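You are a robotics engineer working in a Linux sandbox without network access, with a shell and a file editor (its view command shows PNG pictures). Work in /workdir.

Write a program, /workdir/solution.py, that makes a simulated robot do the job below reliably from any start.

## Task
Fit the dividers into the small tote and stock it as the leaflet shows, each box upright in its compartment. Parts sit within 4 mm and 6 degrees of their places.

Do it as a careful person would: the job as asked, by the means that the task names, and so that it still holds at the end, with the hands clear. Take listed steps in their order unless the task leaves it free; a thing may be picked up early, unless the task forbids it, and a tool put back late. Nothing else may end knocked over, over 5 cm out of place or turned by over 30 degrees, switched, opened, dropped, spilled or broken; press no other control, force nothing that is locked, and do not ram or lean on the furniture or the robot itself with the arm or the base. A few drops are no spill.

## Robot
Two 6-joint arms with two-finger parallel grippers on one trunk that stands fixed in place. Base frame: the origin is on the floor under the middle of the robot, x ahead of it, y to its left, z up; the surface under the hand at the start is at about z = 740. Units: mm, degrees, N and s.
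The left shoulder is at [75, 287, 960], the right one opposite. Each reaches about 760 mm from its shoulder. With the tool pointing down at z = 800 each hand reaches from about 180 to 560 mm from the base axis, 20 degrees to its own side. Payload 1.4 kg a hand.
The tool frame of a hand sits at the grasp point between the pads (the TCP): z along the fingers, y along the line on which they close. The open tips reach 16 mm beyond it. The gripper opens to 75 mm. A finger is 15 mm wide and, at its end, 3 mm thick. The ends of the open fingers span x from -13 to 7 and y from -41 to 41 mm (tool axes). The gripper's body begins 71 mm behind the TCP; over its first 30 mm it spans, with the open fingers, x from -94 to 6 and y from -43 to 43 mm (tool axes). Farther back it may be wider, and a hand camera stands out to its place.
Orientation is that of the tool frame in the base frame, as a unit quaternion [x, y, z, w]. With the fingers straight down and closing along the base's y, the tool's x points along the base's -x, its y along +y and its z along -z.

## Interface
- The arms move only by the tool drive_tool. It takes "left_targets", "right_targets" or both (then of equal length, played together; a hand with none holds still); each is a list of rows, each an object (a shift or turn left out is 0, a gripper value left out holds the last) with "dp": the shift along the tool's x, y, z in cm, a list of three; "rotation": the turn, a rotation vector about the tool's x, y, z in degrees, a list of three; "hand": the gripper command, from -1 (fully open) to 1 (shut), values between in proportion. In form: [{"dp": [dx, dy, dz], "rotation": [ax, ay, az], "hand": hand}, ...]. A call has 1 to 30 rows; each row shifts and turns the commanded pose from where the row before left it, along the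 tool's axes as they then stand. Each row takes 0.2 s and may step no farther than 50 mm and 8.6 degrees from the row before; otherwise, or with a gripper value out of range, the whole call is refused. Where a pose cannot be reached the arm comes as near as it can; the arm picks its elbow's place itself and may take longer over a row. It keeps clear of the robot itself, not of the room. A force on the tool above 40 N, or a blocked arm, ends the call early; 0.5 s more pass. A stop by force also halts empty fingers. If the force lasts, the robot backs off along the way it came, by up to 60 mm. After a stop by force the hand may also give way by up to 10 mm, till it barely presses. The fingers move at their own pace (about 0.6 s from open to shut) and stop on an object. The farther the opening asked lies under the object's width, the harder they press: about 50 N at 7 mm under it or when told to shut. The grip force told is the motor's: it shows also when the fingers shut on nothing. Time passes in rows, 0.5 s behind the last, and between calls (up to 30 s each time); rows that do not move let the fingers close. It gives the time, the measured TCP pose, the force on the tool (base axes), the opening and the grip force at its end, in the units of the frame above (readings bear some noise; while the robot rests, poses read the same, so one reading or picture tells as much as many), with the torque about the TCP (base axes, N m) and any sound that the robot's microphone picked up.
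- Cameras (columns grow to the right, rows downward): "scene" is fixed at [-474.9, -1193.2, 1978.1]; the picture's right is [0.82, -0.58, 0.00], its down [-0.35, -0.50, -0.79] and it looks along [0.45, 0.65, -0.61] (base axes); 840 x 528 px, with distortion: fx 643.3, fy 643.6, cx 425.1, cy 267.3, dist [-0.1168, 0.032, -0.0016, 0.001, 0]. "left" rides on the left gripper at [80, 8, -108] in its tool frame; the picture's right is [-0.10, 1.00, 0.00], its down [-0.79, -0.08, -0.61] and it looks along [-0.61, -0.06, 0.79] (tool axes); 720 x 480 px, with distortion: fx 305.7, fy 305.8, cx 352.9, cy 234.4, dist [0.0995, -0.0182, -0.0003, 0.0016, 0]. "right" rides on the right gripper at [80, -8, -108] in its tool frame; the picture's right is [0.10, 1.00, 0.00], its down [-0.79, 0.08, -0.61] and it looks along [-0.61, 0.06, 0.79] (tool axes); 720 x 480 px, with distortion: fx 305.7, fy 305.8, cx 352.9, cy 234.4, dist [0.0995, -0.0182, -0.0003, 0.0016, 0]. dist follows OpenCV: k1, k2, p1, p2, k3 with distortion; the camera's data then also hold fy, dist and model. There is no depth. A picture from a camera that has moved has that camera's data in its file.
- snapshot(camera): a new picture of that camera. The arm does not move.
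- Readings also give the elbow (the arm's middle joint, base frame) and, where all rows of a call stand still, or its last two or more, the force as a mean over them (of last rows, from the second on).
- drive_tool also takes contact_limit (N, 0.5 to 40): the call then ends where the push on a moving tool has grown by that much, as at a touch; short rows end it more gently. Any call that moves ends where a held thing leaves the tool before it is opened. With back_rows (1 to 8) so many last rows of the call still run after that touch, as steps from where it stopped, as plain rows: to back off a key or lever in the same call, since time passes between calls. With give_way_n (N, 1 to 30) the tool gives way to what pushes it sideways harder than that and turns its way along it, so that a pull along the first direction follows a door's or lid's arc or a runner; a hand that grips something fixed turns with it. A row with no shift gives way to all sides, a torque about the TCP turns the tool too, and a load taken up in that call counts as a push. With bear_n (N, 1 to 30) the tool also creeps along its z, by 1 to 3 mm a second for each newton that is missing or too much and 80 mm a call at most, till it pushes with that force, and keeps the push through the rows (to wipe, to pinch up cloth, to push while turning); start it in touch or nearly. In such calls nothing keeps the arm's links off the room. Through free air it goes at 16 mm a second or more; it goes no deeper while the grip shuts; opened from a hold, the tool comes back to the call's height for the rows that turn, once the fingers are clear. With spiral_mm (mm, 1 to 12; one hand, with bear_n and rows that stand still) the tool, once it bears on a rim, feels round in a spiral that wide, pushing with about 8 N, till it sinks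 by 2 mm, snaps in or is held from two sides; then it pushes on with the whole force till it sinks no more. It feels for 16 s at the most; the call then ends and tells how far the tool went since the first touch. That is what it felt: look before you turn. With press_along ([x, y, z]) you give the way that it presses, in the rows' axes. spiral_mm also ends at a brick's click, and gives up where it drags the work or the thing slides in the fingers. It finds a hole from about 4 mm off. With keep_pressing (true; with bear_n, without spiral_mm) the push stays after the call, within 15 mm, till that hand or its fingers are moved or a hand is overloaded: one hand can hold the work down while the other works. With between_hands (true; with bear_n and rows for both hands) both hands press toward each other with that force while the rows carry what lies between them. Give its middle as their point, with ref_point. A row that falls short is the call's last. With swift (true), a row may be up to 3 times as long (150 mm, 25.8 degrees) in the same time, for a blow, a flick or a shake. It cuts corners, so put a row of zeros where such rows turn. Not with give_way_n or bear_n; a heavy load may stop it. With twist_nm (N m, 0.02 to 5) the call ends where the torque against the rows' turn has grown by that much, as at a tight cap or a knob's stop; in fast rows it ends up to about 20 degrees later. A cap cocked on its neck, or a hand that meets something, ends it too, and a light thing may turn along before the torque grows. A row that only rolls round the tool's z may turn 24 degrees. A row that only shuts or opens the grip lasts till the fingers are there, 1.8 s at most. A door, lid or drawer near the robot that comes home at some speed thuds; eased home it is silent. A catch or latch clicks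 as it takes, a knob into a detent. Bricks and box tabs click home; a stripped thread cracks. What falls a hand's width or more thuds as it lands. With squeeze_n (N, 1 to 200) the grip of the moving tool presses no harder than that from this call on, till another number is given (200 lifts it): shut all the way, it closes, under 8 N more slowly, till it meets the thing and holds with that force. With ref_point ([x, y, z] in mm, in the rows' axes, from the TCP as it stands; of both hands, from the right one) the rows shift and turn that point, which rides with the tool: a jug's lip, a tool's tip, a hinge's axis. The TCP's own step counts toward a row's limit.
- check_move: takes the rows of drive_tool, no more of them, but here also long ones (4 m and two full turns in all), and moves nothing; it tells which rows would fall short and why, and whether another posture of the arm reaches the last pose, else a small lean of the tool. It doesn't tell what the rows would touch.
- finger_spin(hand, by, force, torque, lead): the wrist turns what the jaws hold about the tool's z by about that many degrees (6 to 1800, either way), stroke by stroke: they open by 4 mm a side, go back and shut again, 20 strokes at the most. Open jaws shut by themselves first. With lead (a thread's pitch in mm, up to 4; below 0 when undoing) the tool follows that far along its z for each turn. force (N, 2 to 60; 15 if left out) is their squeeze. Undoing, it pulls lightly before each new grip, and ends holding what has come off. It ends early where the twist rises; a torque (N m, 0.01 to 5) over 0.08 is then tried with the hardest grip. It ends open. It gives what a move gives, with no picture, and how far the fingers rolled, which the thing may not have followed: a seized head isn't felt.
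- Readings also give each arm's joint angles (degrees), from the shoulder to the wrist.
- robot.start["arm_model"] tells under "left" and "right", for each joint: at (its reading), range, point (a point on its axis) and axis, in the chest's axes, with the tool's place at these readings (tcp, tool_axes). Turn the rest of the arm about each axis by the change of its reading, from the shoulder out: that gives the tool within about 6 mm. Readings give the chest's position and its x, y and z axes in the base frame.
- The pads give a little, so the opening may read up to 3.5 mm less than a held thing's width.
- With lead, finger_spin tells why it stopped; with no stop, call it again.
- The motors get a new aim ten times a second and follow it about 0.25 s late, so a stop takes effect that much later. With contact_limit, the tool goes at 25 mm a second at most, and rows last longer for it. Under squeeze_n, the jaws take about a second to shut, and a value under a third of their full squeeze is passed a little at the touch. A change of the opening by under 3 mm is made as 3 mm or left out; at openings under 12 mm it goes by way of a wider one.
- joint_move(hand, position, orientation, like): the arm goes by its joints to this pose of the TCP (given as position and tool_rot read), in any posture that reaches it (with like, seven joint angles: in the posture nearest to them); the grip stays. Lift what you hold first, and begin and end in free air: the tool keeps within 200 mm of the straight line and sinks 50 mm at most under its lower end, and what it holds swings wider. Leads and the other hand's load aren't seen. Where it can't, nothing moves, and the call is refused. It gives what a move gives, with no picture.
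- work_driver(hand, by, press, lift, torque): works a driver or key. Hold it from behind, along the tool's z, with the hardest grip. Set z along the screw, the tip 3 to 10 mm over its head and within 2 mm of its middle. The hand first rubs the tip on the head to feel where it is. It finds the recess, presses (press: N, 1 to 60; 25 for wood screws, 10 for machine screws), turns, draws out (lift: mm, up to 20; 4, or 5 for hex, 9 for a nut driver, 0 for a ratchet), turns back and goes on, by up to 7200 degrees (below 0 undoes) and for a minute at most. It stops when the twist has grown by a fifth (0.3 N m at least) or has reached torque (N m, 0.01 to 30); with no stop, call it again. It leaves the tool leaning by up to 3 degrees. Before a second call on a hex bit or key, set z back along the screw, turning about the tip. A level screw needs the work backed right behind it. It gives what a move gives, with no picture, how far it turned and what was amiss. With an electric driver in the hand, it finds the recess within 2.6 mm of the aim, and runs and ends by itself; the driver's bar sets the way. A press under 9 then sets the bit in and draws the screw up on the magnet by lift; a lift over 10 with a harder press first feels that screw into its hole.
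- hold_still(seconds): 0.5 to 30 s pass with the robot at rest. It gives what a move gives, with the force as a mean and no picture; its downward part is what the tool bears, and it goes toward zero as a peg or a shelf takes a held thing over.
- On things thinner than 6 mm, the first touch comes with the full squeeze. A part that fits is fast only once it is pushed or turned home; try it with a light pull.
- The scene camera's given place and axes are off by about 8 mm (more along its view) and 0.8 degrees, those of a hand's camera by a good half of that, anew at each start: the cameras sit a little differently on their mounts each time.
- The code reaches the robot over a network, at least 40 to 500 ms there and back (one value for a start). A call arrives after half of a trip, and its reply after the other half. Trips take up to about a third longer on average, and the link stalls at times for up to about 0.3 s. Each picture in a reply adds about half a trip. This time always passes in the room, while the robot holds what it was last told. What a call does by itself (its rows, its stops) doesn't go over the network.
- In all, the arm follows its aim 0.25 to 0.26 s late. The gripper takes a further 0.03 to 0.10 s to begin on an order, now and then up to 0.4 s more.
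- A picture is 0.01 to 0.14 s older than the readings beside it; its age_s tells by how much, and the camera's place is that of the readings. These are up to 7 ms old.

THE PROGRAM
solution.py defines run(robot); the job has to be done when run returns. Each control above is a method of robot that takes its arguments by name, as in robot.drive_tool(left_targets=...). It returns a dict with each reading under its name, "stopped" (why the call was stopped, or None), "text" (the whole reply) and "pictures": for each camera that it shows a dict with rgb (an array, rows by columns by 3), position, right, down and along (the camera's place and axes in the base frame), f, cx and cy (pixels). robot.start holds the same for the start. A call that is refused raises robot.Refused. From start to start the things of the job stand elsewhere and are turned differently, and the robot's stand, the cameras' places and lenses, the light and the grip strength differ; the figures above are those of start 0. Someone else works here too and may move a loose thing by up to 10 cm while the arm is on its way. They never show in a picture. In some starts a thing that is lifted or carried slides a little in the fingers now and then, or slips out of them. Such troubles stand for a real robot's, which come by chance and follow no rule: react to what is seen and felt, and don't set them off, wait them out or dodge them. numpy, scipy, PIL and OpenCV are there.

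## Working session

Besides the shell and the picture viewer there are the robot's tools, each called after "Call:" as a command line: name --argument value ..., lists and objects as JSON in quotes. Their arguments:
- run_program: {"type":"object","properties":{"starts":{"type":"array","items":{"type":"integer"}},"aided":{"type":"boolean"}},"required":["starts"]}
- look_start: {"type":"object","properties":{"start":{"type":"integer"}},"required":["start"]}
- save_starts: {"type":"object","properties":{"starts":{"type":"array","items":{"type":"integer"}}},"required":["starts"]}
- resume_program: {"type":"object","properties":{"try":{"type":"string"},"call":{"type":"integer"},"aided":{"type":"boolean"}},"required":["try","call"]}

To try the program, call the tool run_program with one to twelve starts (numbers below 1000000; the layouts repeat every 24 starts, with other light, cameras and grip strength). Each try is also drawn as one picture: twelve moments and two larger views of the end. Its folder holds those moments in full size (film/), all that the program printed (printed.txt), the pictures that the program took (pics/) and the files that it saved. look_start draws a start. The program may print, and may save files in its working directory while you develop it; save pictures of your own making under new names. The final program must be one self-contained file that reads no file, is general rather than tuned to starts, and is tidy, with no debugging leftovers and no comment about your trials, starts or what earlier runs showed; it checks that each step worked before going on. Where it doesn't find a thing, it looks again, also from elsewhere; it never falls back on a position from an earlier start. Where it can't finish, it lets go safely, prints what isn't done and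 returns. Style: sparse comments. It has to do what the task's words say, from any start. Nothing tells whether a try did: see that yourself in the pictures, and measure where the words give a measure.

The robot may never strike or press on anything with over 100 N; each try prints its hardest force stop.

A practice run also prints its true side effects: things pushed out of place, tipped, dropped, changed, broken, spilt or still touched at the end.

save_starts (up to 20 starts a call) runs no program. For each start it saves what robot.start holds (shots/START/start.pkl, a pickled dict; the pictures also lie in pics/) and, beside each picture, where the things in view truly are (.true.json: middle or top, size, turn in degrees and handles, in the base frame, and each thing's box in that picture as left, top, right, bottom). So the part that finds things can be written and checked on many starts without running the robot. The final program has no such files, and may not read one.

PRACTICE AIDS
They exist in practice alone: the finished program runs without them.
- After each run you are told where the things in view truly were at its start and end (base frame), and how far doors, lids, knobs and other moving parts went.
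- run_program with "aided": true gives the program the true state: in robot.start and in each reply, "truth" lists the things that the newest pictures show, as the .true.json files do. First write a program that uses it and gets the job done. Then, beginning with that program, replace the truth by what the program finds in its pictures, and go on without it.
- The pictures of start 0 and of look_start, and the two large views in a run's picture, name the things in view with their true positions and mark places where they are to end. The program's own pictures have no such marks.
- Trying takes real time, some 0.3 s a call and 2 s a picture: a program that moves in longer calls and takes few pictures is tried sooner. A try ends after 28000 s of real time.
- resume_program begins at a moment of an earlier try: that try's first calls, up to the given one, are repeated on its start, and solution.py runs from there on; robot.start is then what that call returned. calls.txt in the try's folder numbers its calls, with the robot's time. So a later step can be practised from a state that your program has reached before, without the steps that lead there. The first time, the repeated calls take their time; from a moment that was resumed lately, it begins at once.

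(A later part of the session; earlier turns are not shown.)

```bash
cd /workdir && sed -n 1130,1600p tmp/clean.py
```

```text
    def convincing(self, arm, view, thing):
        """Fits a supposed thing to the picture, and tells whether it is plainly there."""
        self.track(arm, view, [thing], 0.7, search=thing.parent is not None)
        share, worst, count = self.agreement(arm, view, thing)
        if share < 0.7 or worst < 0.5 or count < 34:
            return False
        if self.plain(arm, view, thing):
            return True
        if self.plain(arm, view, thing, 0):
            self.leads.append((thing.kind, thing.pose()))
        return False

    def adopt(self, thing, rivals):
        """Lets a new find take the place of what was wrongly believed to be there."""
        if self.surveyed and len(thing.shape.marks):
            thing.top_proof = 0
        if thing.kind in ("tote", "leaflet") and len(self.of_kind(thing.kind)) > 1:
            rivals = rivals + self.of_kind(thing.kind)[:1]
        for other in set(rivals):
            if other.kind == thing.kind:
                for child in self.things:
                    child.parent = thing if child.parent is other else child.parent
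            self.forget(other)
        return thing

    def discover(self, arm, view, shares):
        """Adds the things that stand on the table in the picture and were not known there."""
        taken = self.extent(arm.lens, arm.camera.pose(), [thing for thing, share in shares.items() if share > 0.5])
        for kind in ("purple", "blue", "green", "orange", "red", "tote", "leaflet", "long", "short"):
            tries = 2
            while tries > 0 and self.state.unused and (kind in BOXES or COUNTS[kind] > sum(
                    shares.get(thing, 1) > 0.5 for thing in self.of_kind(kind))):
                T = self.guess_standing(arm, view, kind, taken)
                if T is None:
                    break
                before, plausible = self.state.copy(), self.may_stand(kind, T)
                thing = Thing(self.state, kind, None, T, (25, 25, 0.1, 0.05, 0.05, 10))
                rivals = [other for other in self.things if self.overlap(thing, other)]
                self.things = [other for other in self.things if other not in rivals] + [thing]
                found = plausible and self.convincing(arm, view, thing) and all(
                    not other.seated and (other.kind == kind or shares.get(other, 0) < 0.5) for other in rivals)
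                taken |= self.extent(arm.lens, arm.camera.pose(), [thing])
                self.things += rivals
                if found:
                    shares[self.adopt(thing, rivals)] = 1
                else:
                    self.state.restore(before)
                    self.forget(thing)
                tries -= 0.2 if found else 1

    def seek(self, arm, view, kind, shares):
        """Looks for a missing thing in its places in the tote, and then in any pose at all."""
        if kind in ("tote", "leaflet") or not self.of_kind("tote"):
            return
        for parent, anchor in itertools.chain([(self.tote, local) for name, local in SLOTS if name == kind],
                                              ((None, T) for T in self.guess_fallen(arm, view, kind))):
            before = self.state.copy()
            thing = Thing(self.state, kind, parent, anchor, 0, fallen=not parent)
            thing.loosen(thing.freedom()[0])
            self.things.append(thing)
            if (self.convincing(arm, view, thing) and (parent or kind in BOXES or self.seen_before(thing))
                    and not any(self.overlap(thing, other) for other in self.things[:-1])):
                shares[self.adopt(thing, [])] = 1
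                return
            self.state.restore(before)
            self.forget(thing)


class World(Finder):
    def see(self, arm, picture):
        """Corrects the arm and the things by one picture, and returns the things that it confirms."""
        arm.moved_to(solve_joints(arm.sign, arm.camera_read(picture) @ inverse(arm.camera.anchor)))
        if not self.calibrated:
            self.album.append((arm, picture, [limb.q for limb in self.arms]))
        return self.interpret(arm, picture)

    def interpret(self, arm, picture):
        arm.view = view = self.develop(arm, picture)
        if arm.finger_fits < 3 and arm.opening > 74:
            view.covered = np.zeros_like(view.covered)
            arm.finger_fits += self.track(arm, view, [arm.fingers], 0.75).get(arm.fingers, 0) > 0.75
            view.covered = self.covered(arm)
        read = [arm.held] if arm.held and arm.lettering and self.match_lettering(arm) else []
        for thing in self.things:
            if not thing.held and not thing.seated:
                thing.loosen(thing.leeway(0.08, 3 / thing.shape.half.max()))
        shares = self.locate(arm, view)
        if shares is None:
            return {}
        for thing in self.of_kind("tote") + [seen for seen in self.things if seen in shares and seen.kind != "tote"]:
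            if thing not in read and (not thing.rides or shares.get(self.tote, 1) > 0.5):
                shares.update(self.review(arm, view, thing))
        if arm.held and arm.held.kind in BOXES and arm.held.aloft and shares.get(arm.held, 0) > 0.8:
            arm.lettering = self.copy_lettering(arm, arm.held, arm.held.local())
        shares.update(dict.fromkeys(read, 1))
        self.discover(arm, view, shares)
        view.camera = arm.camera.pose()
        self.recent = [view, *(old for old in self.recent[:2] if norm((old.camera - view.camera)[:3, 3]) > 50)]
        for thing, share in shares.items():
            if share > 0.6 and thing.shape.tint == "rose" and not thing.parent and thing in self.things:
                self.tell_shade(arm, view, thing)
        for kind in self.missing() * self.surveyed:
            self.seek(arm, view, kind, shares)
        for thing, share in shares.items():
            if share > 0.6:
                thing.misses = 0
                self.tell_top(arm, view, thing)
            elif share < 0.35 and self.absent(arm, view, thing) and (not thing.rides or shares.get(self.tote, 0) > 0.6):
                thing.misses += 1
                if thing.misses > 1:
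                    self.lose(thing)
        return {thing: share for thing, share in shares.items() if thing in self.things}

    def leaf_through(self, order):
        """Goes through the first pictures once more, and rates how well they are explained."""
        rating = 0
        for arm in self.arms:
            arm.finger_fits = 0
        for arm, picture, joints in (self.album[k] for k in order):
            for limb, q in zip(self.arms, joints):
                limb.moved_to(q)
            for thing in self.interpret(arm, picture):
                share, _, count = self.agreement(arm, arm.view, thing)
                rating += (share - 0.65) * min(count, 100)
        return rating

    def calibrate(self):
        """One early mismatch can mislead the filter for good, so it starts over a few times and keeps the best."""
        joints, results = [arm.q for arm in self.arms], []
        for attempt in range(4):
            if attempt:
                for thing in list(self.things):
                    self.forget(thing)
                self.state.restore(self.ignorance)
                self.leaf_through(RNG.permutation(len(self.album)))
            self.state.P[:] = self.ignorance[1] * 0.3 ** 2
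            for arm in self.arms:
                arm.fingers.loosen(0.2)
            for thing in self.things:
                thing.loosen(thing.leeway(4, 2, 0.07))
            rating = self.leaf_through(RNG.permutation(len(self.album)))
            for arm, q in zip(self.arms, joints):
                arm.moved_to(q)
            results.append((rating, self.state.copy(), list(self.state.unused), list(self.things)))
        _, state, self.state.unused, self.things = max(results, key=lambda result: result[0])
        self.state.restore(state)
        self.album, self.calibrated = [], True

    def take_up(self, arm, thing, seen):
        """Notes a thing, last seen so in the tool's frame, as gripped. The pads centre it and square it up,
        unless they have caught a box by its corners."""
        seen = max(seen @ turns_of(thing.kind), key=lambda T: T[1, 1])
        arm.lettering = self.copy_lettering(arm, thing, seen) if thing.kind in BOXES else None
        normal = max([*seen[:3, :3].T, *-seen[:3, :3].T], key=lambda axis: axis[1])
        squaring = Rotation.align_vectors(Y, normal)[0].as_rotvec(degrees=True)
        askew = max(45 - np.degrees(np.arccos(min(arm.opening / 73.5, 1))), 0) * (thing.kind in BOXES)
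        seen = from_twist([0, 0, 0, *unit(squaring) * max(norm(squaring) - askew, 0)]) @ seen
        thing.attach(arm, pose(seen[:3, 3] * [1, 0, 1], seen[:3, :3]), askew / 3)
        thing.loosen(thing.leeway(1.2, 1, 0.55))
        self.dropped.pop(thing.kind, None)
        for limb in self.arms:
            limb.held = thing if limb is arm else None
        if thing.kind in BOXES and not askew:
            thing.shape = thing.shape.squeezed(arm.opening)

    def set_free(self, arm, T):
        """Notes the load as let go at T. A divider that close to its place is guided by its slots."""
        thing, arm.held = arm.held, None
        thing.fallen = bool(T[2, 2] < 0.9)
        thing.shape = (FALLEN if thing.fallen else SHAPES)[thing.kind]
        if not self.over_tote(T[:3, 3]):
            thing.attach(None, T, 0)
            thing.loosen(thing.leeway(1.5, 1.5))
            return
        local = inverse(self.tote.pose()) @ T
        if thing.kind in BOXES:
            thing.attach(self.tote, local, (1.5, 1.5, 0.3, 0.2, 0.2, 1.5))
        else:
            homes = [nearest_turn(kind, local, home) for kind, home in SLOTS
                     if kind == thing.kind and norm((home - local)[:3, 3]) < 5]
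            thing.attach(self.tote, [*homes, local][0], thing.IN_SLOTS)


# ---------------------------------------------------------------- moving

DITHER = np.outer([*np.linspace(2.4, 0.7, 20) * (-1) ** np.arange(20), 0], FRICTION * [1, 1, -1, 1, 1, 1])
CRUISE = 868
PARKED = np.array([-35, -12, 105, 70, 90, 0.0])


def way_out(T):
    """The direction in which open fingers come and go: upward along their pads, or else straight back."""
    straight = (abs(T[..., 2, 1:2]) > 0.5) | (T[..., 2, 3:] > CRUISE)
    return np.where(straight, -T[..., :3, 2], unit(Z - T[..., 2, 1:2] * T[..., :3, 1]))


class Mishap(Exception):
    """A step did not go as planned; the job takes stock and goes on."""


class Arm(Limb):
    def __init__(self, robot, state, side):
        super().__init__(state, side, robot.start)
        self.robot, self.grip_force, self.partner, self.sees = robot, 0, None, set()
        self.aim, self.bias, self.rows_since_sync = self.q, np.zeros(6), np.inf

    def read(self, reply):
        for arm in (self, self.partner):
            arm.moved_to(arm.joints_read(reply))
            arm.opening, arm.grip_force = reply[arm.side + "_opening"], reply[arm.side + "_finger_force"]

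    def send(self, rows, **options):
        for k in range(0, len(rows), 30):
            try:
                reply = self.robot.drive_tool(**{self.side + "_targets": rows[k:k + 30]}, **options)
                self.read(reply)
                trouble = reply["stopped"] or next((key for key in reply if "out of reach" in key), None)
            except self.robot.Refused as refusal:
                trouble = f"refused: {refusal}"
            if trouble:
                self.aim, self.bias, self.rows_since_sync = self.q, np.zeros(6), np.inf
                raise Mishap(f"{self.side} arm: {trouble}")
        self.rows_since_sync += len(rows)

    def resync(self):
        """Makes the commanded pose known: rows only add to it, and their errors add up."""
        T = forward(self.sign, self.aim)
        with contextlib.suppress(self.robot.Refused):
            self.read(self.robot.joint_move(hand=self.side, position=T[:3, 3].tolist(),
                                            orientation=Rotation.from_matrix(T[:3, :3]).as_quat().tolist(),
                                            like=np.insert(self.aim, 2, 0).tolist()))
            self.rows_since_sync = 0

    def drive(self, waypoints, speed=40, **options):
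        """Goes through joint waypoints, in rows of at most speed mm."""
        if self.rows_since_sync == np.inf:
            self.resync()
        path = [self.aim]
        for q in waypoints:
            way = forward(self.sign, np.linspace(path[-1], q, 9))
            steps = to_twist(inverse(way[:-1]) @ way[1:])
            count = 8 * max(norm(steps[:, :3]).max() / speed, norm(steps[:, 3:]).max() / min(speed / 5, 8))
            path += list(np.linspace(path[-1], q, 1 + max(1, int(np.ceil(count))))[1:])
        poses = forward(self.sign, np.array(path))
        self.aim = path[-1]
        self.send([{"dp": (step[:3] / 10).tolist(), "rotation": step[3:].tolist()}
                   for step in to_twist(inverse(poses[:-1]) @ poses[1:])], **options)

    def set_opening(self, opening, **options):
        self.send([{"hand": float(np.clip(1 - opening / 37.5, -1, 1))}, {}], **options)

    def reach(self, T):
        q = self.joints_for(T)
        if np.min(joint_margin(q)) < -0.5:
            raise Mishap(f"out of the {self.side} arm's reach")
        return q

    def raised(self, T, height, direction=Z):
        """The pose off T by that height, or as far as the arm reaches."""
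        rises = pose(np.outer(np.linspace(0, height, 25), direction)) @ T
        return rises[np.cumprod(joint_margin(self.joints_for(rises[1:])) > 2).sum()]

    def glide(self, T, speed=15, dither=DITHER, free=True, **options):
        """Goes in a straight line, leading each joint by its friction, and comes to rest there."""
        start = self.pose()
        twist = to_twist(inverse(start) @ T)
        count = int(np.ceil(max(norm(twist[:3]) / speed, norm(twist[3:]) * 5 / speed, 1)))
        line = np.vstack([self.q, self.reach(start @ from_twist(np.arange(1, count + 1)[:, None] / count * twist))])
        lead = FRICTION * np.clip(np.diff(line, axis=0) / 0.2, -1, 1) * 0.8
        self.drive([*(line[1:] + lead + self.bias), *(line[-1] + self.bias + dither)], **options)
        if len(dither) and free:
            self.learn(line[-1])

    def settle(self, T, free=True):
        """Shakes the joints free of their friction at a pose nearby."""
        q = self.reach(T)
        self.drive(q + self.bias + DITHER)
        if free:
            self.learn(q)

    def learn(self, q):
        """Takes a miss in free air into the bias; less of what mere friction may explain."""
        def limited(change, most):
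            twist = to_twist(inverse(forward(self.sign, q)) @ forward(self.sign, q + change))
            return change * most / max(norm(twist[:3]), 6 * norm(twist[3:]), most)

        miss = limited(q - self.q, 18)
        self.bias = limited(self.bias + 0.9 * miss - 0.45 * np.clip(miss, -0.4 * FRICTION, 0.4 * FRICTION), 35)

    def lift(self, height, direction=Z, speed=15):
        self.glide(self.raised(self.pose(), height, direction), speed, DITHER[:0])

    def withdraw(self):
        """Takes the open fingers away from what stands between them; straight up if that way is barred."""
        self.bias, direction = np.zeros(6), way_out(self.pose())
        try:
            self.lift(26, direction, 8)
            self.lift(max(CRUISE - self.pose()[2, 3], 35), direction)
        except Mishap:
            self.lift(max(CRUISE + 10 - self.pose()[2, 3], 20), Z, 8)

    def clearance(self, q, solids, opening=None, load=None, between=(), other=None):
        """The room in mm around the arm at each row of joints; the fingers may touch the solids between them."""
        q, opening = np.atleast_2d(q), self.opening if opening is None else opening
        fingers = [finger_points(opening, side) for side in (-1, 1)]
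        slight = np.concatenate(fingers if load is None else [*fingers, load], -2)
        true, read = self.frames(q), with_tool(link_frames(self.sign, q))
        centres, points = self.ball_centres(true), apply(true[:, 6], slight)
        radii, hand = self.balls[:, 3] + np.where(self.links < 3, 10, 4), self.links > 2
        rooms = [np.minimum(gap(centres, [*solids, *between]), centres[..., 2] - TABLE) - radii,
                 np.minimum(gap(points, solids, 35), points[..., 2] - TABLE),
                 gap(self.ball_centres(read)[:, hand], TRUNK) - radii[hand] + 10,
                 gap(apply(read[:, 6], slight), TRUNK, 35)]
        if other is not None:
            rooms.append((norm(centres[:, :, None] - other[:, :3]) - other[:, 3]).min(2) - radii - 15)
            rooms.append((norm(points[:, ::3, None] - other[:, :3]) - other[:, 3]).min(2) - 15)
        return np.hstack(rooms).min(1)

    def load(self):
        return apply(self.held.local(), thinned(SHAPES[self.held.kind].edges[:, 0], 90)) if self.held else None

    def bulk(self, q=None, loaded=True):
        """Balls (x, y, z, radius) that take in the arm and, with the smallest radius, its fingers and load."""
        frames = self.frames(self.q if q is None else q)
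        slight = np.vstack([finger_points(self.opening, side)[::4] for side in (-1, 1)]
                           + ([self.load()[::2]] if self.held and loaded else []))
        return np.vstack([np.column_stack([self.ball_centres(frames), self.balls[:, 3]]),
                          np.column_stack([apply(frames[6], slight), np.full(len(slight), 4)])])

    def route(self, goal, solids, other):
        """Joint waypoints that keep the arm and its load clear on the way to the goal, or None."""
        def room(q):
            return self.clearance(q, solids, load=self.load(), other=other)

        ends = np.array([self.q, goal])
        tools, rooms = self.pose(ends), room(ends)

        def free(a, b):
            way = np.linspace(a, b, 2 + int(abs(b - a).max() / 3))
            off = norm(self.pose(way)[:, None, :3, 3] - tools[:, :3, 3])
            return (room(way) >= np.minimum((rooms - 3 + 0.15 * off).min(1), 22)).all()

        if free(self.q, goal):
            return [goal]
        inward = (self.stand.anchor[:3, 3] - tools[:, :3, 3]) * [1, 1, 0]
        for attempt in [*range(200)] * 2:
            raised = pose(inward * RNG.uniform(-0.002 * attempt, min(0.02 * attempt, 0.5), (2, 1))
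                          + Z * RNG.uniform(20, 60 + 2 * attempt, (2, 1)))
            vias = self.joints_for(raised @ tools) + RNG.normal(size=(2, 6)) * max(attempt - 30, 0) / 8
            vias = np.clip(vias, LOW + 4, HIGH - 4)
            if joint_margin(vias).min() > 3 and free(self.q, vias[0]) and free(vias[1], goal):
                middle = vias.mean(0) + (PARKED - vias.mean(0)) * [0, 1, 1, 0, 0, 0] * RNG.uniform(0.2, 1)
                if free(*vias):
                    return [*vias, goal]
                if free(vias[0], middle) and free(middle, vias[1]):
                    return [vias[0], middle, vias[1], goal]
        return None


# ---------------------------------------------------------------- going places and looking

def slab(top):
    """The space over the whole table up to that height."""
    return shift(520, 0, TABLE), np.array([400, 800, top - TABLE])


class Cell:
    def __init__(self, robot):
        self.robot, state = robot, Filter(46)
        self.arms = [Arm(robot, state, side) for side in ("right", "left")]
        self.arms[0].partner, self.arms[1].partner = self.arms[::-1]
        self.world = World(state, self.arms)

    def obstacles(self, but=()):
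        solids = self.world.solids(but=[*but, *(arm.held for arm in self.arms)])
        solids += [stand for kind, stand in self.world.stands.items() if kind not in but]
        if not self.world.surveyed:
            solids.append(slab(870))
        if not self.world.of_kind("leaflet"):
            solids.append((shift(800, 0, TABLE), np.array([200, 380, 280])))
        return solids

    def travel(self, arm, goal):
        """Goes to these joints, if it can above all that someone may have moved unseen."""
        solids, other = self.obstacles(), arm.partner.bulk()
        high = arm.clearance([arm.q, goal], [slab(828)], load=arm.load()).min() > 0
        way = high and arm.route(goal, [*solids, slab(828)], other) or arm.route(goal, solids, other)
        if not way:
            raise Mishap(f"no free way for the {arm.side} arm")
        arm.bias, arm.sees = arm.bias * 0.5, set()
        arm.drive(way, 28 if arm.held else 42)
        if arm.rows_since_sync > 200:
            arm.resync()

    def park(self, arm):
        if abs(arm.aim - PARKED).max() > 1:
            self.travel(arm, PARKED)

    def look(self, arm):
        """Takes a picture, and returns the things that it shows where they are thought to be."""
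        shares = self.world.see(arm, self.robot.snapshot(camera=arm.side)["pictures"][arm.side])
        arm.sees = {thing for thing, share in shares.items() if share > 0.6 - 0.05 * thing.held}
        return arm.sees

    def find(self, arm, thing):
        """Looks for a thing where it should be; if it is not seen, again with less trust in it and in the arm."""
        for slack in (0.3, 0.8, 0):
            if thing in self.look(arm):
                return True
            arm.doubt(slack)
            if thing in self.world.things:
                thing.loosen(thing.leeway(6 * slack, 6 * slack))
        return False

    def in_view(self, thing):
        return any(thing in arm.sees for arm in self.arms)

    def viewpoint(self, arm, targets, worth, ranges, other=None, count=3000):
        """Joints from which the camera has the best view; worth(eyes, visible) rates each candidate."""
        azimuth, slant = RNG.uniform(-180, 180, count), RNG.uniform(5, 60, count)
        aims = targets[RNG.integers(len(targets), size=(count, 3))]
        aims = np.where(RNG.random((count, 1)) < 0.5, aims.mean(1), aims[:, 0])
        cameras = (pose(aims) @ turn(Z, azimuth) @ turn(X, 180 + slant) @ shift(z=-RNG.uniform(*ranges, count))
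                   @ turn(Z, RNG.normal(0, 20, count)) @ turn(X, -RNG.uniform(15, 30, count)))
        joints = arm.joints_for(cameras @ inverse(arm.camera.local()))
        reached = joint_margin(joints) > 8
        joints, cameras = joints[reached], cameras[reached]
        other = arm.partner.bulk() if other is None else other
        eyes = cameras[:, :3, 3]
        covered = arm.lens.cover(arm.outline(arm.camera)[:3], 14, rim=16)
        visible = arm.lens.locate(apply(inverse(cameras), targets), covered)[1]
        visible &= ~hidden(eyes, targets, self.world.solids(but=[limb.held for limb in self.arms]))
        sight = targets - eyes[:, None]
        for *centre, radius in other[other[:, 3] > 4]:
            along = np.clip((sight * (centre - eyes[:, None])).sum(-1) / (sight ** 2).sum(-1), 0, 1)
            visible &= norm(eyes[:, None] + along[..., None] * sight - centre) > radius + 5
        rating = worth(eyes, visible) * (1 - abs(joints - arm.q).max(1) / 900)
        order = np.argsort(-rating)
        for best in (order[k:k + 25] for k in range(0, len(order), 25)):
            roomy = arm.clearance(joints[best], self.obstacles(), load=arm.load(), other=other) > 25
            if roomy.any():
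                return joints[best[roomy][0]], rating[best[roomy][0]], visible[best[roomy][0]]
        return arm.q, 0, np.zeros(len(targets), bool)

    def inspect(self, points, arms=None, ranges=(170, 400)):
        """Looks at these points, all in one picture if it can, with the arm that sees them best."""
        def worth(eyes, visible):
            return visible.mean(1) ** 4 * (1 - norm(eyes - points.mean(0)) / 1200)

        options = [(*self.viewpoint(arm, points, worth, ranges), arm) for arm in arms or self.arms]
        q, _, _, arm = max(options, key=lambda option: option[1])
        self.travel(arm, q)
        return self.look(arm)

    def inspect_tote(self, arm):
        return self.inspect(apply(self.world.tote.pose(), CORNERS[1::2] * [105, 155, 60]), [arm], (220, 400))

    def survey(self):
        """Looks over the table until everything has been seen."""
        spots = grid(range(180, 830, 45), range(-680, 580, 45), [830])
        unseen = np.ones(len(spots))

        def in_range(eyes):
            return norm(spots - eyes[:, None]) < np.minimum(500, 1.7 * (eyes[:, 2:] - 830))

        for turn_number in range(30):
            arm = self.arms[turn_number // 4 % 2]
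            if len(self.world.album) >= 10:
                self.world.calibrate()
            searching = self.world.calibrated
```

```bash
cd /workdir && sed -n 1600,1980p tmp/clean.py
```

```text
            searching = self.world.calibrated
            if searching and not self.world.missing():
                break
            self.park(arm.partner)
            leads = [lead for lead in self.world.leads if lead[0] in self.world.missing()]
            if searching and turn_number % 2 == 0 and leads:
                kind, T = leads[-1 - turn_number // 2 % len(leads)]
                self.inspect(apply(T, 1.15 * SHAPES[kind].top), ranges=(220, 450))
                continue

            def worth(eyes, visible):
                return (visible * in_range(eyes)) @ unseen

            q, _, visible = self.viewpoint(arm, spots, worth, (260, 420))
            self.travel(arm, q)
            self.look(arm)
            unseen[visible & in_range(arm.camera.pose()[None, :3, 3])[0]] *= 0.3
        self.world.close_survey()


# ---------------------------------------------------------------- planning

Move = collections.namedtuple("Move", "cost arm thing grasp goal handover", defaults=[False])
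NO_MOVE = Move(np.inf, None, None, None, None)
EASY, HARD = 15, 40
PITCHES = (-20, -10, 0, 10, 20, 30, 37, 44, 51, 58)


def cheapest(moves):
    return min([NO_MOVE, *moves], key=lambda move: move.cost)


def grasps_from_above(pitches, alongs, levels, scale):
    """Tool poses whose fingertips reach down to the levels, and what speaks against each."""
    pitch, along, level = grid(pitches, alongs, levels).T
    tip = 15 * np.cos(np.radians(pitch)) + 6 * abs(np.sin(np.radians(pitch)))
    return shift(along, 0, level + tip) @ pointing(0, pitch), (along / scale) ** 2 + (pitch / 20) ** 2


def grasps_of(kind, any_side=False):
    """Tool poses in a thing's frame, and what speaks against each."""
    half = SHAPES[kind].half
    if kind in BOXES:
        grasps, costs = grasps_from_above((*PITCHES, 65, 71), (0, -6, -12, -17), [half[2] - 22], 6)
        more, extra = grasps_from_above(range(-90, 91, 9), [0], (-8, 6), 6)
        extra = 3 + extra / 10
    else:
        alongs = np.arange(24 - half[0], half[0] - 22, 7)
        grasps, costs = grasps_from_above((-40, -30, *PITCHES), alongs, [half[2] - 22], 28)
        more, extra = grasps_from_above(range(-20, 41, 10), alongs[::2], (-3, -8), 28)
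        more, extra = turn(X, 90) @ more, 12 + 2 * extra
    if not any_side:
        return grasps, costs
    grasps, costs = np.concatenate([grasps, more]), np.concatenate([costs, extra])
    return np.concatenate([grasps, turn(X, 180) @ grasps]), np.tile(costs, 2)


def crowding(grasps):
    """What speaks against a grasp of a divider if the other hand is to take it by the middle."""
    hand = apply(grasps, np.array([(0, 0, 0), (-94, 0, -60), (90, 0, -120)]))[..., 0]
    return (np.maximum(45 - (hand * np.sign(hand[..., :1])).min(-1), 0) / 14) ** 2


def openings_for(kind, grasp):
    """How far the fingers may open beside a thing, the widest first."""
    width = 2 * abs(grasp[..., :3, 1]) @ SHAPES[kind].half
    return np.minimum(width[..., None] + (23, 18, 14, 10), 75)


class Planner(Cell):
    def __init__(self, robot):
        super().__init__(robot)
        self.setbacks, self.errand, self.first_stands = [], None, {}

    def place_of(self, slot):
        return self.world.tote.pose() @ slot[1]

    def occupant(self, slot):
        """The thing that stands in a slot, well or not."""
        for thing in self.world.of_kind(slot[0]):
            twist = misfit(thing.kind, thing.pose(), self.place_of(slot))
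            if not thing.held and norm(twist[:3]) < 20 and norm(twist[3:]) < 25:
                return thing
        return None

    def loose(self):
        placed = [self.occupant(slot) for slot in SLOTS]
        return [thing for thing in self.world.things if thing not in placed and thing.kind in (*BOXES, *DIVIDERS)]

    def strain(self, arm, thing, T, grasps, rise, but=(), least=1, askew=0):
        """What it costs to have the thing at T, for each grasp and like turn; infinite where it cannot be."""
        tools = T @ turn(Z, askew) @ turns_of(thing.kind) @ grasps[:, None]
        rises = pose(way_out(tools)[:, :, None] * np.array([[0], [45], [rise]]))
        joints = arm.joints_for(rises @ tools[:, :, None])
        margin = joint_margin(joints).min(-1)
        able = margin > least + 2
        cost = np.where(able, np.maximum(12 - margin, 0) / 2, np.inf)
        eyes = (rises @ tools[:, :, None] @ arm.camera.local())[..., :3, 3]
        cost += 8 * hidden(eyes, T[None, :3, 3], []).any((-2, -1))
        if self.world.over_tote(T[:3, 3]):  # an outstretched arm is unsteady
            cost[able] += (np.maximum(62 - joints[able][..., 2].min(-1), 0) / (11 if thing.kind in BOXES else 7)) ** 2
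        if able.any():
            openings = openings_for(thing.kind, inverse(T) @ tools[able])[:, -1].repeat(2)
            room = arm.clearance(joints[able][:, :2].reshape(-1, 6), self.obstacles(but=[thing, *but]),
                                 openings, between=thing.solids(T)).reshape(-1, 2).min(1)
            cost[able] += np.where(room > least, np.maximum(7 - room, 0), np.inf)
        for limb, tool in self.setbacks:
            if limb is arm:
                off = inverse(tool) @ tools
                turned = 3 - np.trace(off[..., :3, :3], 0, -2, -1)
                cost += 12 * np.exp(-(norm(off[..., :3, 3]) / 30) ** 2 - 12 * turned)
        return cost

    def best_move(self, thing, goal, memo, start=None, but=(), rise=88):
        """The cheapest way to bring a thing to a goal in one hold, as if the things in but were not there.

        Without a goal, it is the best hold for a handover. A box that cannot be taken squarely is taken askew.
        """
        start = thing.pose() if start is None else start
        any_side = thing.fallen and (start[2, 2] < 0.95 or goal is None or goal[2, 2] < 0.95)
        grasps, costs = grasps_of(thing.kind, any_side)

        def strain(arm, T, height, least=1, askew=0):
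            key = (arm, thing, T.tobytes(), height, askew, any_side, *but)
            if key not in memo:
                memo[key] = self.strain(arm, thing, T, grasps, height, but, least, askew)
            return memo[key]

        best = Move(np.inf, None, thing, None, goal)
        for askew, arm in itertools.product((0, -18, 18) if thing.kind in BOXES and not any_side else [0], self.arms):
            if best.cost < abs(askew) * 2:
                break
            picks = strain(arm, start, 45, -3 if thing.fallen and thing.kind in DIVIDERS else 1, askew)
            total = picks.min(1) + abs(askew) + costs * (1 + abs(askew) / 30)
            if total.min() < best.cost:
                total += crowding(grasps) - 0.6 * costs if goal is None else strain(arm, goal, rise).min(1)
                k = np.argmin(total)
                if total[k] < best.cost:
                    grasp = turn(Z, askew) @ turns_of(thing.kind)[np.argmin(picks[k])] @ grasps[k]
                    best = Move(total[k], arm, thing, grasp, goal)
        return best

    def best_way(self, thing, goal, memo, start=None, but=()):
        """The best move to a goal; that of a divider may go by way of the other hand."""
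        move = self.best_move(thing, goal, memo, start, but)
        if thing.kind in DIVIDERS and move.cost > 22:
            pick = self.best_move(thing, None, memo, start, but)
            if pick.cost + 22 < move.cost:
                return pick._replace(cost=pick.cost + 22, goal=goal, handover=True)
        return move

    def free_spots(self, box, near, away=None, lying=False):
        """Poses on the table with room around them for a box, the handiest first."""
        spots = grid(range(200, 581, 15), range(-560, 501, 15), [TABLE + 10])
        spots = spots[self.world.on_ground(spots, 20 + 20 * lying)]
        room = gap(spots, self.obstacles(but=[box]))
        free = (room > 52 + 18 * lying) & ~self.world.over_tote(spots)
        if away is not None:
            free &= norm(spots[:, :2] - away) > 230
        spots, room = spots[free], room[free]
        spots = spots[np.argsort(norm(spots[:, :2] - near) - 3 * room + RNG.uniform(0, 120, len(spots)))][:60]
        return (shift(spots[:, 0], spots[:, 1], TABLE + box.shape.half[0 if lying else 2])
                @ turn(Z, RNG.uniform(-180, 180, len(spots))) @ turn(Y, 90 * lying))

    def relay(self, box, goal, stops, memo):
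        """The first of two moves that bring a box to its goal by way of one of the stops."""
        found = []
        for stop in stops:
            first = self.best_move(box, stop, memo)
            cost = first.cost + 9 + (self.best_move(box, goal, memo, stop).cost if first.arm else 0)
            found += [first._replace(cost=cost)] * int(cost < np.inf)
            if len(found) > 5:
                break
        return cheapest(found)

    def detour(self, box, goal, memo):
        """The first move of a way over the table; a lying box may have to be turned before it can be stood up."""
        near = (goal + box.pose())[:2, 3] * [0.3, 0.5]
        stops = self.free_spots(box, near)
        best = self.relay(box, goal, stops, memo)
        for stop in stops[:8 * box.fallen]:
            best = best if best.arm else self.relay(box, stop, self.free_spots(box, near, lying=True)[:30], memo)
        return best

    def unblock(self, thing, goal, memo):
        """A move that takes away the box that hinders a thing most."""
        def cost(but):
            return self.best_way(thing, None if thing.fallen else goal, memo, but=but).cost

        spot, found = thing.pose()[:2, 3], []
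        for box in self.loose():
            if box.kind in BOXES and box is not thing and min(norm(box.pose()[:2, 3] - [spot, goal[:2, 3]])) < 220:
                if cost([box]) + 6 < cost([]):
                    away = cheapest(self.best_move(box, stop, memo)
                                    for stop in self.free_spots(box, box.pose()[:2, 3], spot)[:12])
                    found.append(away._replace(cost=away.cost + cost([box]) + 6 + HARD * thing.fallen))
        return cheapest(found)

    def assign(self, slots, memo):
        """A direct move for each of the slots; what has fallen is not left out."""
        moves = []
        for kind in dict.fromkeys(kind for kind, _ in slots):
            goals = [self.place_of(slot) for slot in slots if slot[0] == kind]
            things = [thing for thing in self.loose() if thing.kind == kind]
            table = [[self.best_way(thing, goal, memo) for thing in things] for goal in goals]
            moves += min(([row[k] for row, k in zip(table, order)]
                          for order in itertools.permutations(range(len(things)), min(len(goals), len(things)))),
                         key=lambda chosen: sum(min(move.cost, HARD) - 2 * HARD * move.thing.fallen for move in chosen))
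        return moves

    def plan(self, slots):
        """The next move: for what has fallen, or else for the slot that is hardest to fill."""
        memo = {}
        for move in sorted(self.assign(slots, memo), key=lambda move: (not move.thing.fallen, -move.cost)):
            if move.cost > EASY:
                move = cheapest([move, self.unblock(move.thing, move.goal, memo),
                                 self.detour(move.thing, move.goal, memo) if move.thing.kind in BOXES else NO_MOVE])
            if move.arm:
                return move
        return NO_MOVE

    def plan_drag(self, kind, slots):
        """A small move of a stand, by one of its dividers, that brings them all within easy reach; else NO_MOVE."""
        dividers = self.world.in_stand(kind)
        (place, half), memo, others = self.world.stands[kind], {}, self.obstacles(but=[kind, *dividers])
        first = nearest_turn(kind, place, self.first_stands.setdefault(kind, place))
        points = np.vstack([apply(place, grid(*[np.linspace(-1, 1, 9)] * 2, [1]) * half)]
                           + [apply(divider.pose(), divider.shape.edges[::3, 0]) for divider in dividers])

        def cost_after(D, divider):
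            return min(self.best_way(divider, self.place_of(slot), memo, D @ divider.pose(), dividers).cost
                       for slot in slots)

        dividers.sort(key=lambda divider: -cost_after(np.eye(4), divider))
        best = NO_MOVE._replace(cost=min(cost_after(np.eye(4), dividers[0]), 99) - 10 if dividers else 0)
        for _ in range(100 * (best.cost > 5)):
            twist = np.array([*turn(Z, RNG.uniform(0, 360))[:3, 0] * RNG.uniform(10, 38), 0, 0, RNG.uniform(-22, 22)])
            way = place @ from_twist(np.linspace(0.2, 1, 5)[:, None] * twist) @ inverse(place)
            total = to_twist(inverse(first) @ way[-1] @ place)
            if (norm(total[:3]) > 40 or abs(total[5]) > 24
                    or gap(apply(way, points), others).min() < min(8, gap(points, others).min())):
                continue
            cost = 0
            for divider in dividers:
                if cost < best.cost:
                    cost = max(cost, cost_after(way[-1], divider) + norm(twist) / 20)
            for divider in dividers * int(cost < best.cost):
                move = self.best_move(divider, way[-1] @ divider.pose(), memo, but=dividers, rise=45)
                if cost + move.cost / 5 < best.cost:
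                    best = move._replace(cost=cost + move.cost / 5)
        return best if best.arm else NO_MOVE

    def plan_handover(self, giver, goal):
        """The joints at which one arm offers its divider, and the grasp in which the other takes it."""
        divider, taker, solids, count = giver.held, giver.partner, self.obstacles(), 4000
        grasps, costs = grasps_of(divider.kind)
        costs = np.minimum(costs + self.strain(taker, divider, goal, grasps, 88).min(1),
                           HARD + 0.4 * costs + crowding(grasps))
        grasps = (turns_of(divider.kind) @ grasps[np.argsort(costs), None]).reshape(-1, 4, 4)
        back = shift(z=(0, -65))
        tools = (pose(RNG.uniform((240, -140, 900), (460, 140, 1050), (count, 3)))
                 @ pointing(RNG.uniform(-180, 180, count), RNG.uniform(0, 100, count))
                 @ turn(Z, RNG.uniform(-120, 120, count)))
        offers = giver.joints_for(tools[:, None] @ back)
        margins = joint_margin(offers).min(1)
        offered, offers, margins = tools[margins > 12] @ divider.local(), offers[margins > 12], margins[margins > 12]
        for grasp in grasps:
            takes = taker.joints_for((offered @ grasp)[:, None] @ back)
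            margin = np.minimum(margins, joint_margin(takes).min(1)) * ((offered @ grasp)[:, 2, 3] > CRUISE + 25)
            for k in np.argsort(-1 * (margin > 12) * (np.minimum(margin, 25) + 10 * offered[:, 2, 2]))[:3]:
                if (margin[k] > 12
                        and taker.clearance(takes[k], solids, 26, between=divider.solids(offered[k]),
                                            other=giver.bulk(offers[k, 0], loaded=False)).min() > 8
                        and giver.clearance(offers[k], solids, 75, other=taker.bulk(takes[k, 0])).min() > 0
                        and giver.clearance(offers[k, 0], [*solids, slab(828)], load=giver.load())[0] > 10):
                    return offers[k, 0], grasp
        raise Mishap(f"no way is found to hand the {divider.name} over")


# ---------------------------------------------------------------- handling

RIM = 35 - FLOOR


class Handler(Planner):
    def steer(self, arm, target, error, tries, watchers=(), leash=10, free=True):
        """Corrects the tool toward target() until the pictures put error() at 1 or less; False if it stays far off."""
        def astray():
            return norm((target() - arm.pose())[:3, 3]) > leash

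        for _ in range(tries):
            for _ in range(2):
                if error() > 0.8 and not astray():
                    arm.settle(target(), free)
            for watcher in (*watchers, arm):
                self.look(watcher)
            if error() <= 1 or astray():
                break
        return error() < 2.5 and not astray()

    def widest(self, arm, thing, T, tool):
        """The widest opening that leaves the fingers some room beside the thing at T, and that room."""
        openings = openings_for(thing.kind, inverse(T) @ tool)
        rooms = arm.clearance([arm.reach(tool)] * len(openings), self.obstacles(but=[thing]), openings,
                              between=thing.solids(T))
        return openings[np.argmax(np.minimum(rooms, 4) > min(rooms.max(), 4) - 0.3)], rooms.max()

    @staticmethod
    def grips(arm, thing):
        """Whether the fingers press on something as wide as the thing."""
        facing = abs(arm.pose()[:3, 1] @ thing.pose()[:3, :3])
        width = 2 * thing.shape.half[np.argmax(facing)]
        widest = 2 * thing.shape.half @ facing if thing.kind in BOXES else width
        return arm.grip_force > 2 and (width - 5 < arm.opening < widest + 3 if width > 10 else 0.8 < arm.opening < 3.2)

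    def holding(self, arm):
        return arm.held is not None and self.grips(arm, arm.held)

    def approach(self, arm, thing, grasp):
        """Brings the open fingers round a thing."""
        kind, planned = thing.kind, thing.pose()

        def target(off=0):
            strayed = norm(to_twist(inverse(planned) @ thing.pose()))
            if thing not in self.world.of_kind(kind) or strayed > (25 if thing.held else 8):
                raise Mishap(f"the {thing.name} is not where it was")
            return pose(off * way_out(thing.pose() @ grasp)) @ thing.pose() @ grasp

        def error():
            return max(abs(to_twist(inverse(target()) @ arm.pose())) / (3, 1.8, 2.5, 1.2, 1.5, 1.2))

        arm.set_opening(self.widest(arm, thing, planned, target())[0])
        tool = target()
        self.setbacks.append((arm, tool))  # until the hand has got there
        self.travel(arm, arm.reach(arm.raised(tool, max(CRUISE - tool[2, 3], 45) + 20 * thing.held, way_out(tool))))
        if not self.find(arm, thing):
            if not thing.held:
                self.world.lose(thing)
            raise Mishap(f"the {thing.name} is not seen at its place")
        self.setbacks.pop()
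        if self.widest(arm, thing, thing.pose(), target())[1] < -1 - 4 * thing.fallen:
            raise Mishap(f"there is no room to take the {thing.name}")
        arm.glide(target(28))
        self.look(arm)
        arm.glide(target())
        if not self.steer(arm, target, error, 3, leash=12):
            self.setbacks.append((arm, target()))
            raise Mishap(f"the fingers do not get round the {thing.name}")

    def grip(self, arm, thing, grasp):
        self.approach(arm, thing, grasp)
        seen = inverse(arm.pose()) @ thing.pose()
        arm.set_opening(0, squeeze_n=20 if arm.opening > 50 else 200)
        if not self.grips(arm, thing):
            self.setbacks.append((arm, arm.pose()))
            raise Mishap(f"the {thing.name} is not in the grip")
        self.world.take_up(arm, thing, seen)

    def check_hold(self, arm):
        """Finds in pictures how the load sits in the fingers; the other hand's camera helps out if need be."""
        thing = arm.held
        for slack, helped in (((1.5, 1.5, 0.15), False), ((3, 3, 0.3), False), ((0, 0), True), ((8, 8, 0.5), True)):
            if not self.holding(arm):
                break
            thing.loosen(thing.leeway(*slack))
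            arm.doubt(0.5 * (slack[0] > 3))
            seen = thing in (self.inspect(thing.corners(), [arm.partner]) if helped else self.look(arm))
            if helped:
                self.park(arm.partner)
            if seen:
                return
        raise Mishap(f"the {thing.name} has slipped")

    def check_tote(self, arm):
        """Makes sure of the tote before a load goes down into it."""
        if not self.in_view(self.world.tote):
            before, seen = self.world.tote.pose(), self.inspect_tote(arm.partner)
            self.park(arm.partner)
            if self.world.tote not in seen or norm(to_twist(inverse(before) @ self.world.tote.pose())) > 6:
                raise Mishap("the tote is not where it was")
```

```bash
cd /workdir && sed -n 1980,2340p tmp/clean.py
```

```text
    def hoist(self, arm):
        """Lifts the load until it clears everything that stands on the table."""
        arm.lift(max(TABLE + 112 - arm.held.corners()[:, 2].min(), 0))
        self.check_hold(arm)

    def let_go(self, arm, T):
        opening = self.widest(arm, arm.held, T, arm.pose())[0]
        self.world.set_free(arm, T)
        arm.set_opening(opening)
        arm.withdraw()
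        self.look(arm)

    def facing(self, arm, goal):
        """The like turn of a goal that suits the arm's present hold best, or None."""
        thing = arm.held
        cost = self.strain(arm, thing, goal, inverse(thing.local())[None], 80, least=-2)[0]
        return goal @ turns_of(thing.kind)[np.argmin(cost)] if cost.min() < np.inf else None

    def follower(self, goal):
        """A function that gives the goal, which moves with the tote if it lies in it."""
        local = inverse(self.world.tote.pose()) @ goal
        return (lambda: self.world.tote.pose() @ local) if self.world.over_tote(goal[:3, 3]) else (lambda: goal)

    def set_box(self, arm, goal, from_above=True):
        box, place = arm.held, self.follower(goal)

        def tool(rise):
            return shift(z=rise) @ place() @ inverse(box.local())

        def miss(rise):
            """The twist from the place to the box, along the table's axes."""
            middle = pose(place()[:3, 3])
            return to_twist(inverse(shift(z=rise) @ middle) @ box.pose() @ inverse(place()) @ middle)

        def stage(rise, tolerance, tries, speed, leash=10):
            arm.glide(tool(rise), speed)
            box.loosen(box.leeway(0.4, 0.4, 0.04))
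            if not self.steer(arm, lambda: tool(rise), lambda: max(abs(miss(rise)) / tolerance), tries, leash=leash):
                raise Mishap(f"the {box.name} does not go down to its place")

        if from_above:
            hover = arm.raised(tool(RIM + 14), 32)
            self.travel(arm, arm.reach(hover))
            arm.settle(hover)
            self.check_hold(arm)
            if self.world.over_tote(goal[:3, 3]):
                self.check_tote(arm)
            stage(RIM + 7, (2, 2, 3, 1.5, 1.5, 2), 4, 15, leash=25)
            if self.world.over_tote(goal[:3, 3]):
                self.check_tote(arm)
            stage(RIM - 18, (2.5, 2.5, 4, 1.5, 1.5, 2), 2, 6)
        stage(3.5, (1, 1.2, 2, 1, 1, 1.5), 4, 12)
        self.let_go(arm, pose(place()[:3, 3]) @ from_twist(miss(0) * ON_TABLE) @ pose(rotation=place()[:3, :3]))

    def watch(self, arm, place):
        """Brings the other hand's camera to where it sees both ends of the divider and of its place."""
        divider, watcher = arm.held, arm.partner
        half = divider.shape.half[0]
        marks = apply(place, np.vstack([grid((-half, half), [0], RIM + np.array([-22, 8, 38])),
                                        grid((-half - 6, half + 6), (-25, 25), [38])]))

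        def worth(eyes, visible):
            sight = eyes - marks.mean(0)
            return visible.mean(1) ** 6 * (1 - norm(sight) / 800) * (0.4 + abs(sight @ place[:3, 1]) / norm(sight))

        sweep = np.vstack([arm.bulk(), arm.bulk(arm.reach(place @ inverse(divider.local())))])
        self.travel(watcher, self.viewpoint(watcher, marks, worth, (150, 380), sweep, 8000)[0])
        divider.loosen(divider.leeway(1, 1, 0.15))
        if not self.find(watcher, divider):
            raise Mishap(f"the {divider.name} is not seen over the tote")

    def insert(self, arm, goal):
        """Tips one end of a divider in, slides it to the wall, levels it and lowers it home."""
        divider, watcher, place = arm.held, arm.partner, self.follower(goal)
        half, tip = divider.shape.half[0], 7 if divider.kind == "long" else 11
        above = (RIM + 5 + tip, tip, -2)

        def tipped(end, rise, dip=0, slide=0):
            return place() @ shift(end * slide, 0, rise - 30) @ turn(Y, end * np.degrees(dip / half)) @ shift(z=30)

        def ease(end):
            outward = end * place()[:3, 0] @ unit(place()[:3, 3] - arm.stand.anchor[:3, 3])
            return min(joint_margin(arm.joints_for(tipped(end, *above) @ inverse(divider.local()))), 8) + 2 * outward

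        low = max((-1, 1), key=ease)

        def tool(*where):
            return tipped(low, *where) @ inverse(divider.local())

        def ends(*where):
            """Where the two bottom corners are from their places, the low one first."""
            corners = np.array([[low * half, 0, -30], [-low * half, 0, -30]])
            misses = apply(divider.pose(), corners) - apply(tipped(low, *where), corners)
            return misses @ place()[:3, :3] * [low, 1, 1]

        def go(*where, free=False):
            arm.glide(tool(*where), 8, free=free)
            self.world.tote.loosen((0.7, 0.7, 0, 0, 0, 0.3))
            divider.loosen((0.4, 0.2, 0.4, 0.2, 0.4, 0.1))

        def stage(where, tolerance, tries, free=False):
            go(*where, free=free)
            arrived = self.steer(arm, lambda: tool(*where), lambda: (abs(ends(*where)) / tolerance).max(),
                                 tries, [watcher], 25 if free else 11, free)
            if not arrived or not self.in_view(self.world.tote):
                raise Mishap(f"the {divider.name} does not go into its slots")

        self.travel(arm, arm.reach(arm.raised(tool(*above), 18)))
        self.check_hold(arm)
        self.check_tote(arm)
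        self.watch(arm, place())
        stage(above, (1.2, 1.5, 2.5), 5, free=True)
        for press in (2.5, 4, 6):
            stage((RIM + 1, tip, -2), (1.8, 2, 3), 2)
            stage((RIM + 1, tip, 0.5), (1.5, 1.5, 2.5), 2)
            go(RIM - 12, 0, press)
            self.look(watcher)
            self.look(arm)
            if ends(RIM - 12)[:, 2].max() < 6:
                break
            go(RIM + 3, tip)
        else:
            raise Mishap(f"the {divider.name} stays on the rim")
        stage((36, 0, 0), (4, 1.5, 4), 2)
        stage((12, 0, 0), (4, 3, 4), 2)
        stage((-2, 0, 0), (4, 3, 3.5), 2)
        self.let_go(arm, divider.pose())
        self.look(watcher)

    def hand_over(self, giver, goal):
        """Passes a divider to the other arm, and returns that."""
        divider, taker = giver.held, giver.partner
        self.park(taker)
        offer, grasp = self.plan_handover(giver, goal)
        self.travel(giver, offer)
        self.check_hold(giver)
        self.grip(taker, divider, grasp)
        giver.set_opening(min(giver.opening + 24, 75))
        giver.withdraw()
        self.park(giver)
        return taker

    def drag(self, move):
        """Moves a stand over the table by one of its dividers."""
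        arm, divider, start = move.arm, move.thing, move.thing.pose()
        riders = [thing for thing in self.world.in_stand(divider.kind) if thing is not divider]
        self.take(move)
        before = divider.pose()
        try:
            goal = move.goal @ inverse(start) @ arm.pose()
            arm.glide(goal, 4)
            arm.settle(goal)
        finally:
            twist = to_twist(inverse(start) @ divider.pose() @ inverse(before) @ start) * ON_TABLE
            D = start @ from_twist(twist) @ inverse(start)
            for rider in riders:
                rider.attach(None, D @ rider.pose(), (3, 3, 0.1, 0.05, 0.05, 3))
            place, half = self.world.stands[divider.kind]
            self.world.stands[divider.kind] = D @ place, half
            self.let_go(arm, D @ start)

    def take(self, move):
        self.park(move.arm.partner)
        self.grip(move.arm, move.thing, move.grasp)

    def nudge(self, move):
        """Sets a box right within its compartment."""
        self.take(move)
        self.set_box(move.arm, nearest_turn(move.thing.kind, move.thing.pose(), move.goal), from_above=False)

    def deliver(self, thing, place, handover=False):
        """Brings a held thing to place(), with a few tries."""
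        for tries_left in (2, 1, 0):
            try:
                self.hoist(thing.parent)
                for _ in range(3 * (thing.kind in DIVIDERS)):
                    if handover or self.facing(thing.parent, place()) is None:
                        self.hoist(self.hand_over(thing.parent, place()))
                        handover = False
                goal = self.facing(thing.parent, place())
                if goal is None:
                    raise Mishap(f"the {thing.name} cannot be brought to its place in this hold")
                return (self.set_box if thing.kind in BOXES else self.insert)(thing.parent, goal)
            except Mishap as mishap:
                if not (tries_left and thing.held and self.holding(thing.parent)):
                    raise
                self.clear(thing.parent.partner)

    def carry(self, move):
        self.errand = self.follower(move.goal)
        self.take(move)
        self.deliver(move.thing, self.errand, move.handover)

    def put_down(self, arm):
        """Sets a box that could not be delivered on a free spot of the table."""
        box, near = arm.held, arm.pose()[:2, 3] * [0.7, 1]
        for spot in (*self.free_spots(box, near), *self.free_spots(box, near, lying=True)):
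            if self.facing(arm, spot) is not None:
                return self.deliver(box, lambda: spot)
        raise Mishap(f"there is no place to put the {box.name} down")

    def clear(self, arm):
        """Opens a hand that bears no load, and takes it away from what it touched."""
        if arm.grip_force > 2:
            arm.set_opening(min(arm.opening + 16, 75))
        load = arm.partner.held
        if arm.pose()[2, 3] < CRUISE or load and gap(arm.pose()[:3, 3], load.solids()) < 30:
            arm.withdraw()


# ---------------------------------------------------------------- the job

class Job(Handler):
    def __init__(self, robot):
        super().__init__(robot)
        self.drags, self.corrections, self.studied = collections.Counter(), collections.Counter(), set()
        self.inspected, self.focus = False, None

    def note_stands(self):
        for kind in DIVIDERS:
            poses = np.array([divider.pose() for divider in self.world.in_stand(kind)])
            if len(poses) == COUNTS[kind]:
                self.world.stands[kind] = (pose([*poses[:, :2, 3].mean(0), TABLE + 11], poses[0, :3, :3]),
                                           np.array([68, 22 * len(poses) - 8, 11]))

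    def well_placed(self, slot, limit=2.1):
        thing = self.occupant(slot)
        if thing is None:
            return False
        twist = misfit(thing.kind, thing.pose(), self.place_of(slot))
        if thing.kind in BOXES:
            return norm(twist[:3]) < limit and norm(twist[3:]) < 1.5 * limit
        return abs(twist[1]) < max(limit, 3.2) and twist[2] + abs(np.radians(twist[4])) * thing.shape.half[0] < 4

    def correct(self, slot):
        """Sets right what stands askew in a slot; False if there is nothing to do or it has been tried enough."""
        thing = self.occupant(slot)
        if thing is None or self.well_placed(slot) or self.corrections[thing] >= 3:
            return False
        self.corrections[thing] += 0.25
        for arm in sorted(self.arms, key=lambda arm: arm.sign * thing.pose()[1, 3]):
            self.park(arm.partner)
            self.inspect(apply(thing.pose(), thing.shape.half * CORNERS[1::2] * [1, 1, 1.1]), [arm])
            if thing is not self.occupant(slot) or self.well_placed(slot):
                return True
        self.corrections[thing] += 0.75
        self.focus, move = thing.pose(), self.best_move(thing, self.place_of(slot), {})
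        if move.arm:
            (self.nudge if thing.kind in BOXES else self.carry)(move)
        return True

    def fill(self, slots):
        kind = slots[0][0]
        move = self.plan_drag(kind, slots) if kind in self.world.stands and self.drags[kind] < 3 else NO_MOVE
        if move.arm:
            self.focus = move.thing.pose()
            self.drag(move)
            self.drags[kind] += 1
            return
        move = self.plan(slots)
        if not move.arm:
            wanted = [thing for thing in self.loose() if thing.kind in dict(slots)]
            self.focus = RNG.choice([self.world.tote, *wanted]).pose()
            raise Mishap(f"no way is found to bring a {name_of(kind)} to its place")
        self.focus = move.thing.pose()
        self.carry(move)

    def study(self, thing):
        """Looks at a fallen thing from several sides, to learn how it lies and which end is its top."""
        self.studied.add(thing)
        for look in range(4):
            if thing in self.world.things and (look < 1 or thing.top_proof < 8):
                self.inspect(thing.corners())

    def advance(self):
        """Does the next thing; False when nothing is left to do."""
        if self.world.missing() or not self.world.surveyed:
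            self.survey()
            if self.world.missing():
                raise Mishap("not found: " + ", ".join(map(name_of, self.world.missing())))
        for thing in self.world.things:
            if thing.fallen and thing not in self.studied:
                self.study(thing)
                return True
        self.note_stands()
        for step in STEPS:
            empty = [slot for slot in step if not self.occupant(slot)]
            if not any(map(self.correct, step)):
                if not empty:
                    continue
                self.fill(empty)
            self.inspected = False
            return True
        if self.inspected:
            return False
        for arm in self.arms:
            self.park(arm.partner)
            self.inspect_tote(arm)
        self.inspected = True
        return True

    def recover(self):
        """Empties the hands, takes them clear and looks at the place of the mishap."""
        for arm in self.arms:
            if arm.held and not self.holding(arm):
                self.focus = arm.held.pose()
                self.world.lose(arm.held)
                arm.held = None
                self.look(arm)
            if not arm.held:
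                self.clear(arm)
        for arm in self.arms:
            if arm.held and arm.held.kind in BOXES:
                self.put_down(arm)
            elif arm.held:
                self.deliver(arm.held, self.errand, handover=True)
        if self.focus is not None:
            middle, self.focus = self.focus[:3, 3] * [1, 1, 0], None
            self.inspect(middle + grid((-90, 90), (-90, 90), [TABLE + 40]), ranges=(250, 400))

    def wind_up(self):
        """Lowers and lets go what is still held, and takes both arms clear."""
        for arm in sorted(self.arms, key=lambda arm: arm.held is not None):
            if self.holding(arm):
                with contextlib.suppress(Mishap):
                    arm.glide(shift(z=TABLE + 1 - arm.held.corners()[:, 2].min()) @ arm.pose(), 5, contact_limit=10)
            arm.held = None
            with contextlib.suppress(Mishap):
                self.clear(arm)
                self.park(arm)

    def do(self):
        for arm in self.arms:
            self.world.see(arm, self.robot.start["pictures"][arm.side])
        troubled, patience, best = False, 10, 0
        while patience > 0:
            try:
                if troubled:
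                    self.recover()
                troubled, patience = False, patience - 0.25
                if not self.advance():
                    break
                filled = sum(self.occupant(slot) is not None for slot in SLOTS)
                if filled > best:
                    patience, best = 10, filled
            except Exception as mishap:
                print(mishap)
                troubled, patience = True, patience - 1
        self.wind_up()
        undone = [name_of(slot[0]) for slot in SLOTS if not (self.world.of_kind("tote") and self.well_placed(slot, 4))]
        print("Not in place: " + ", ".join(undone) if undone else "The tote is divided and stocked.")


def run(robot):
    Job(robot).do()
```

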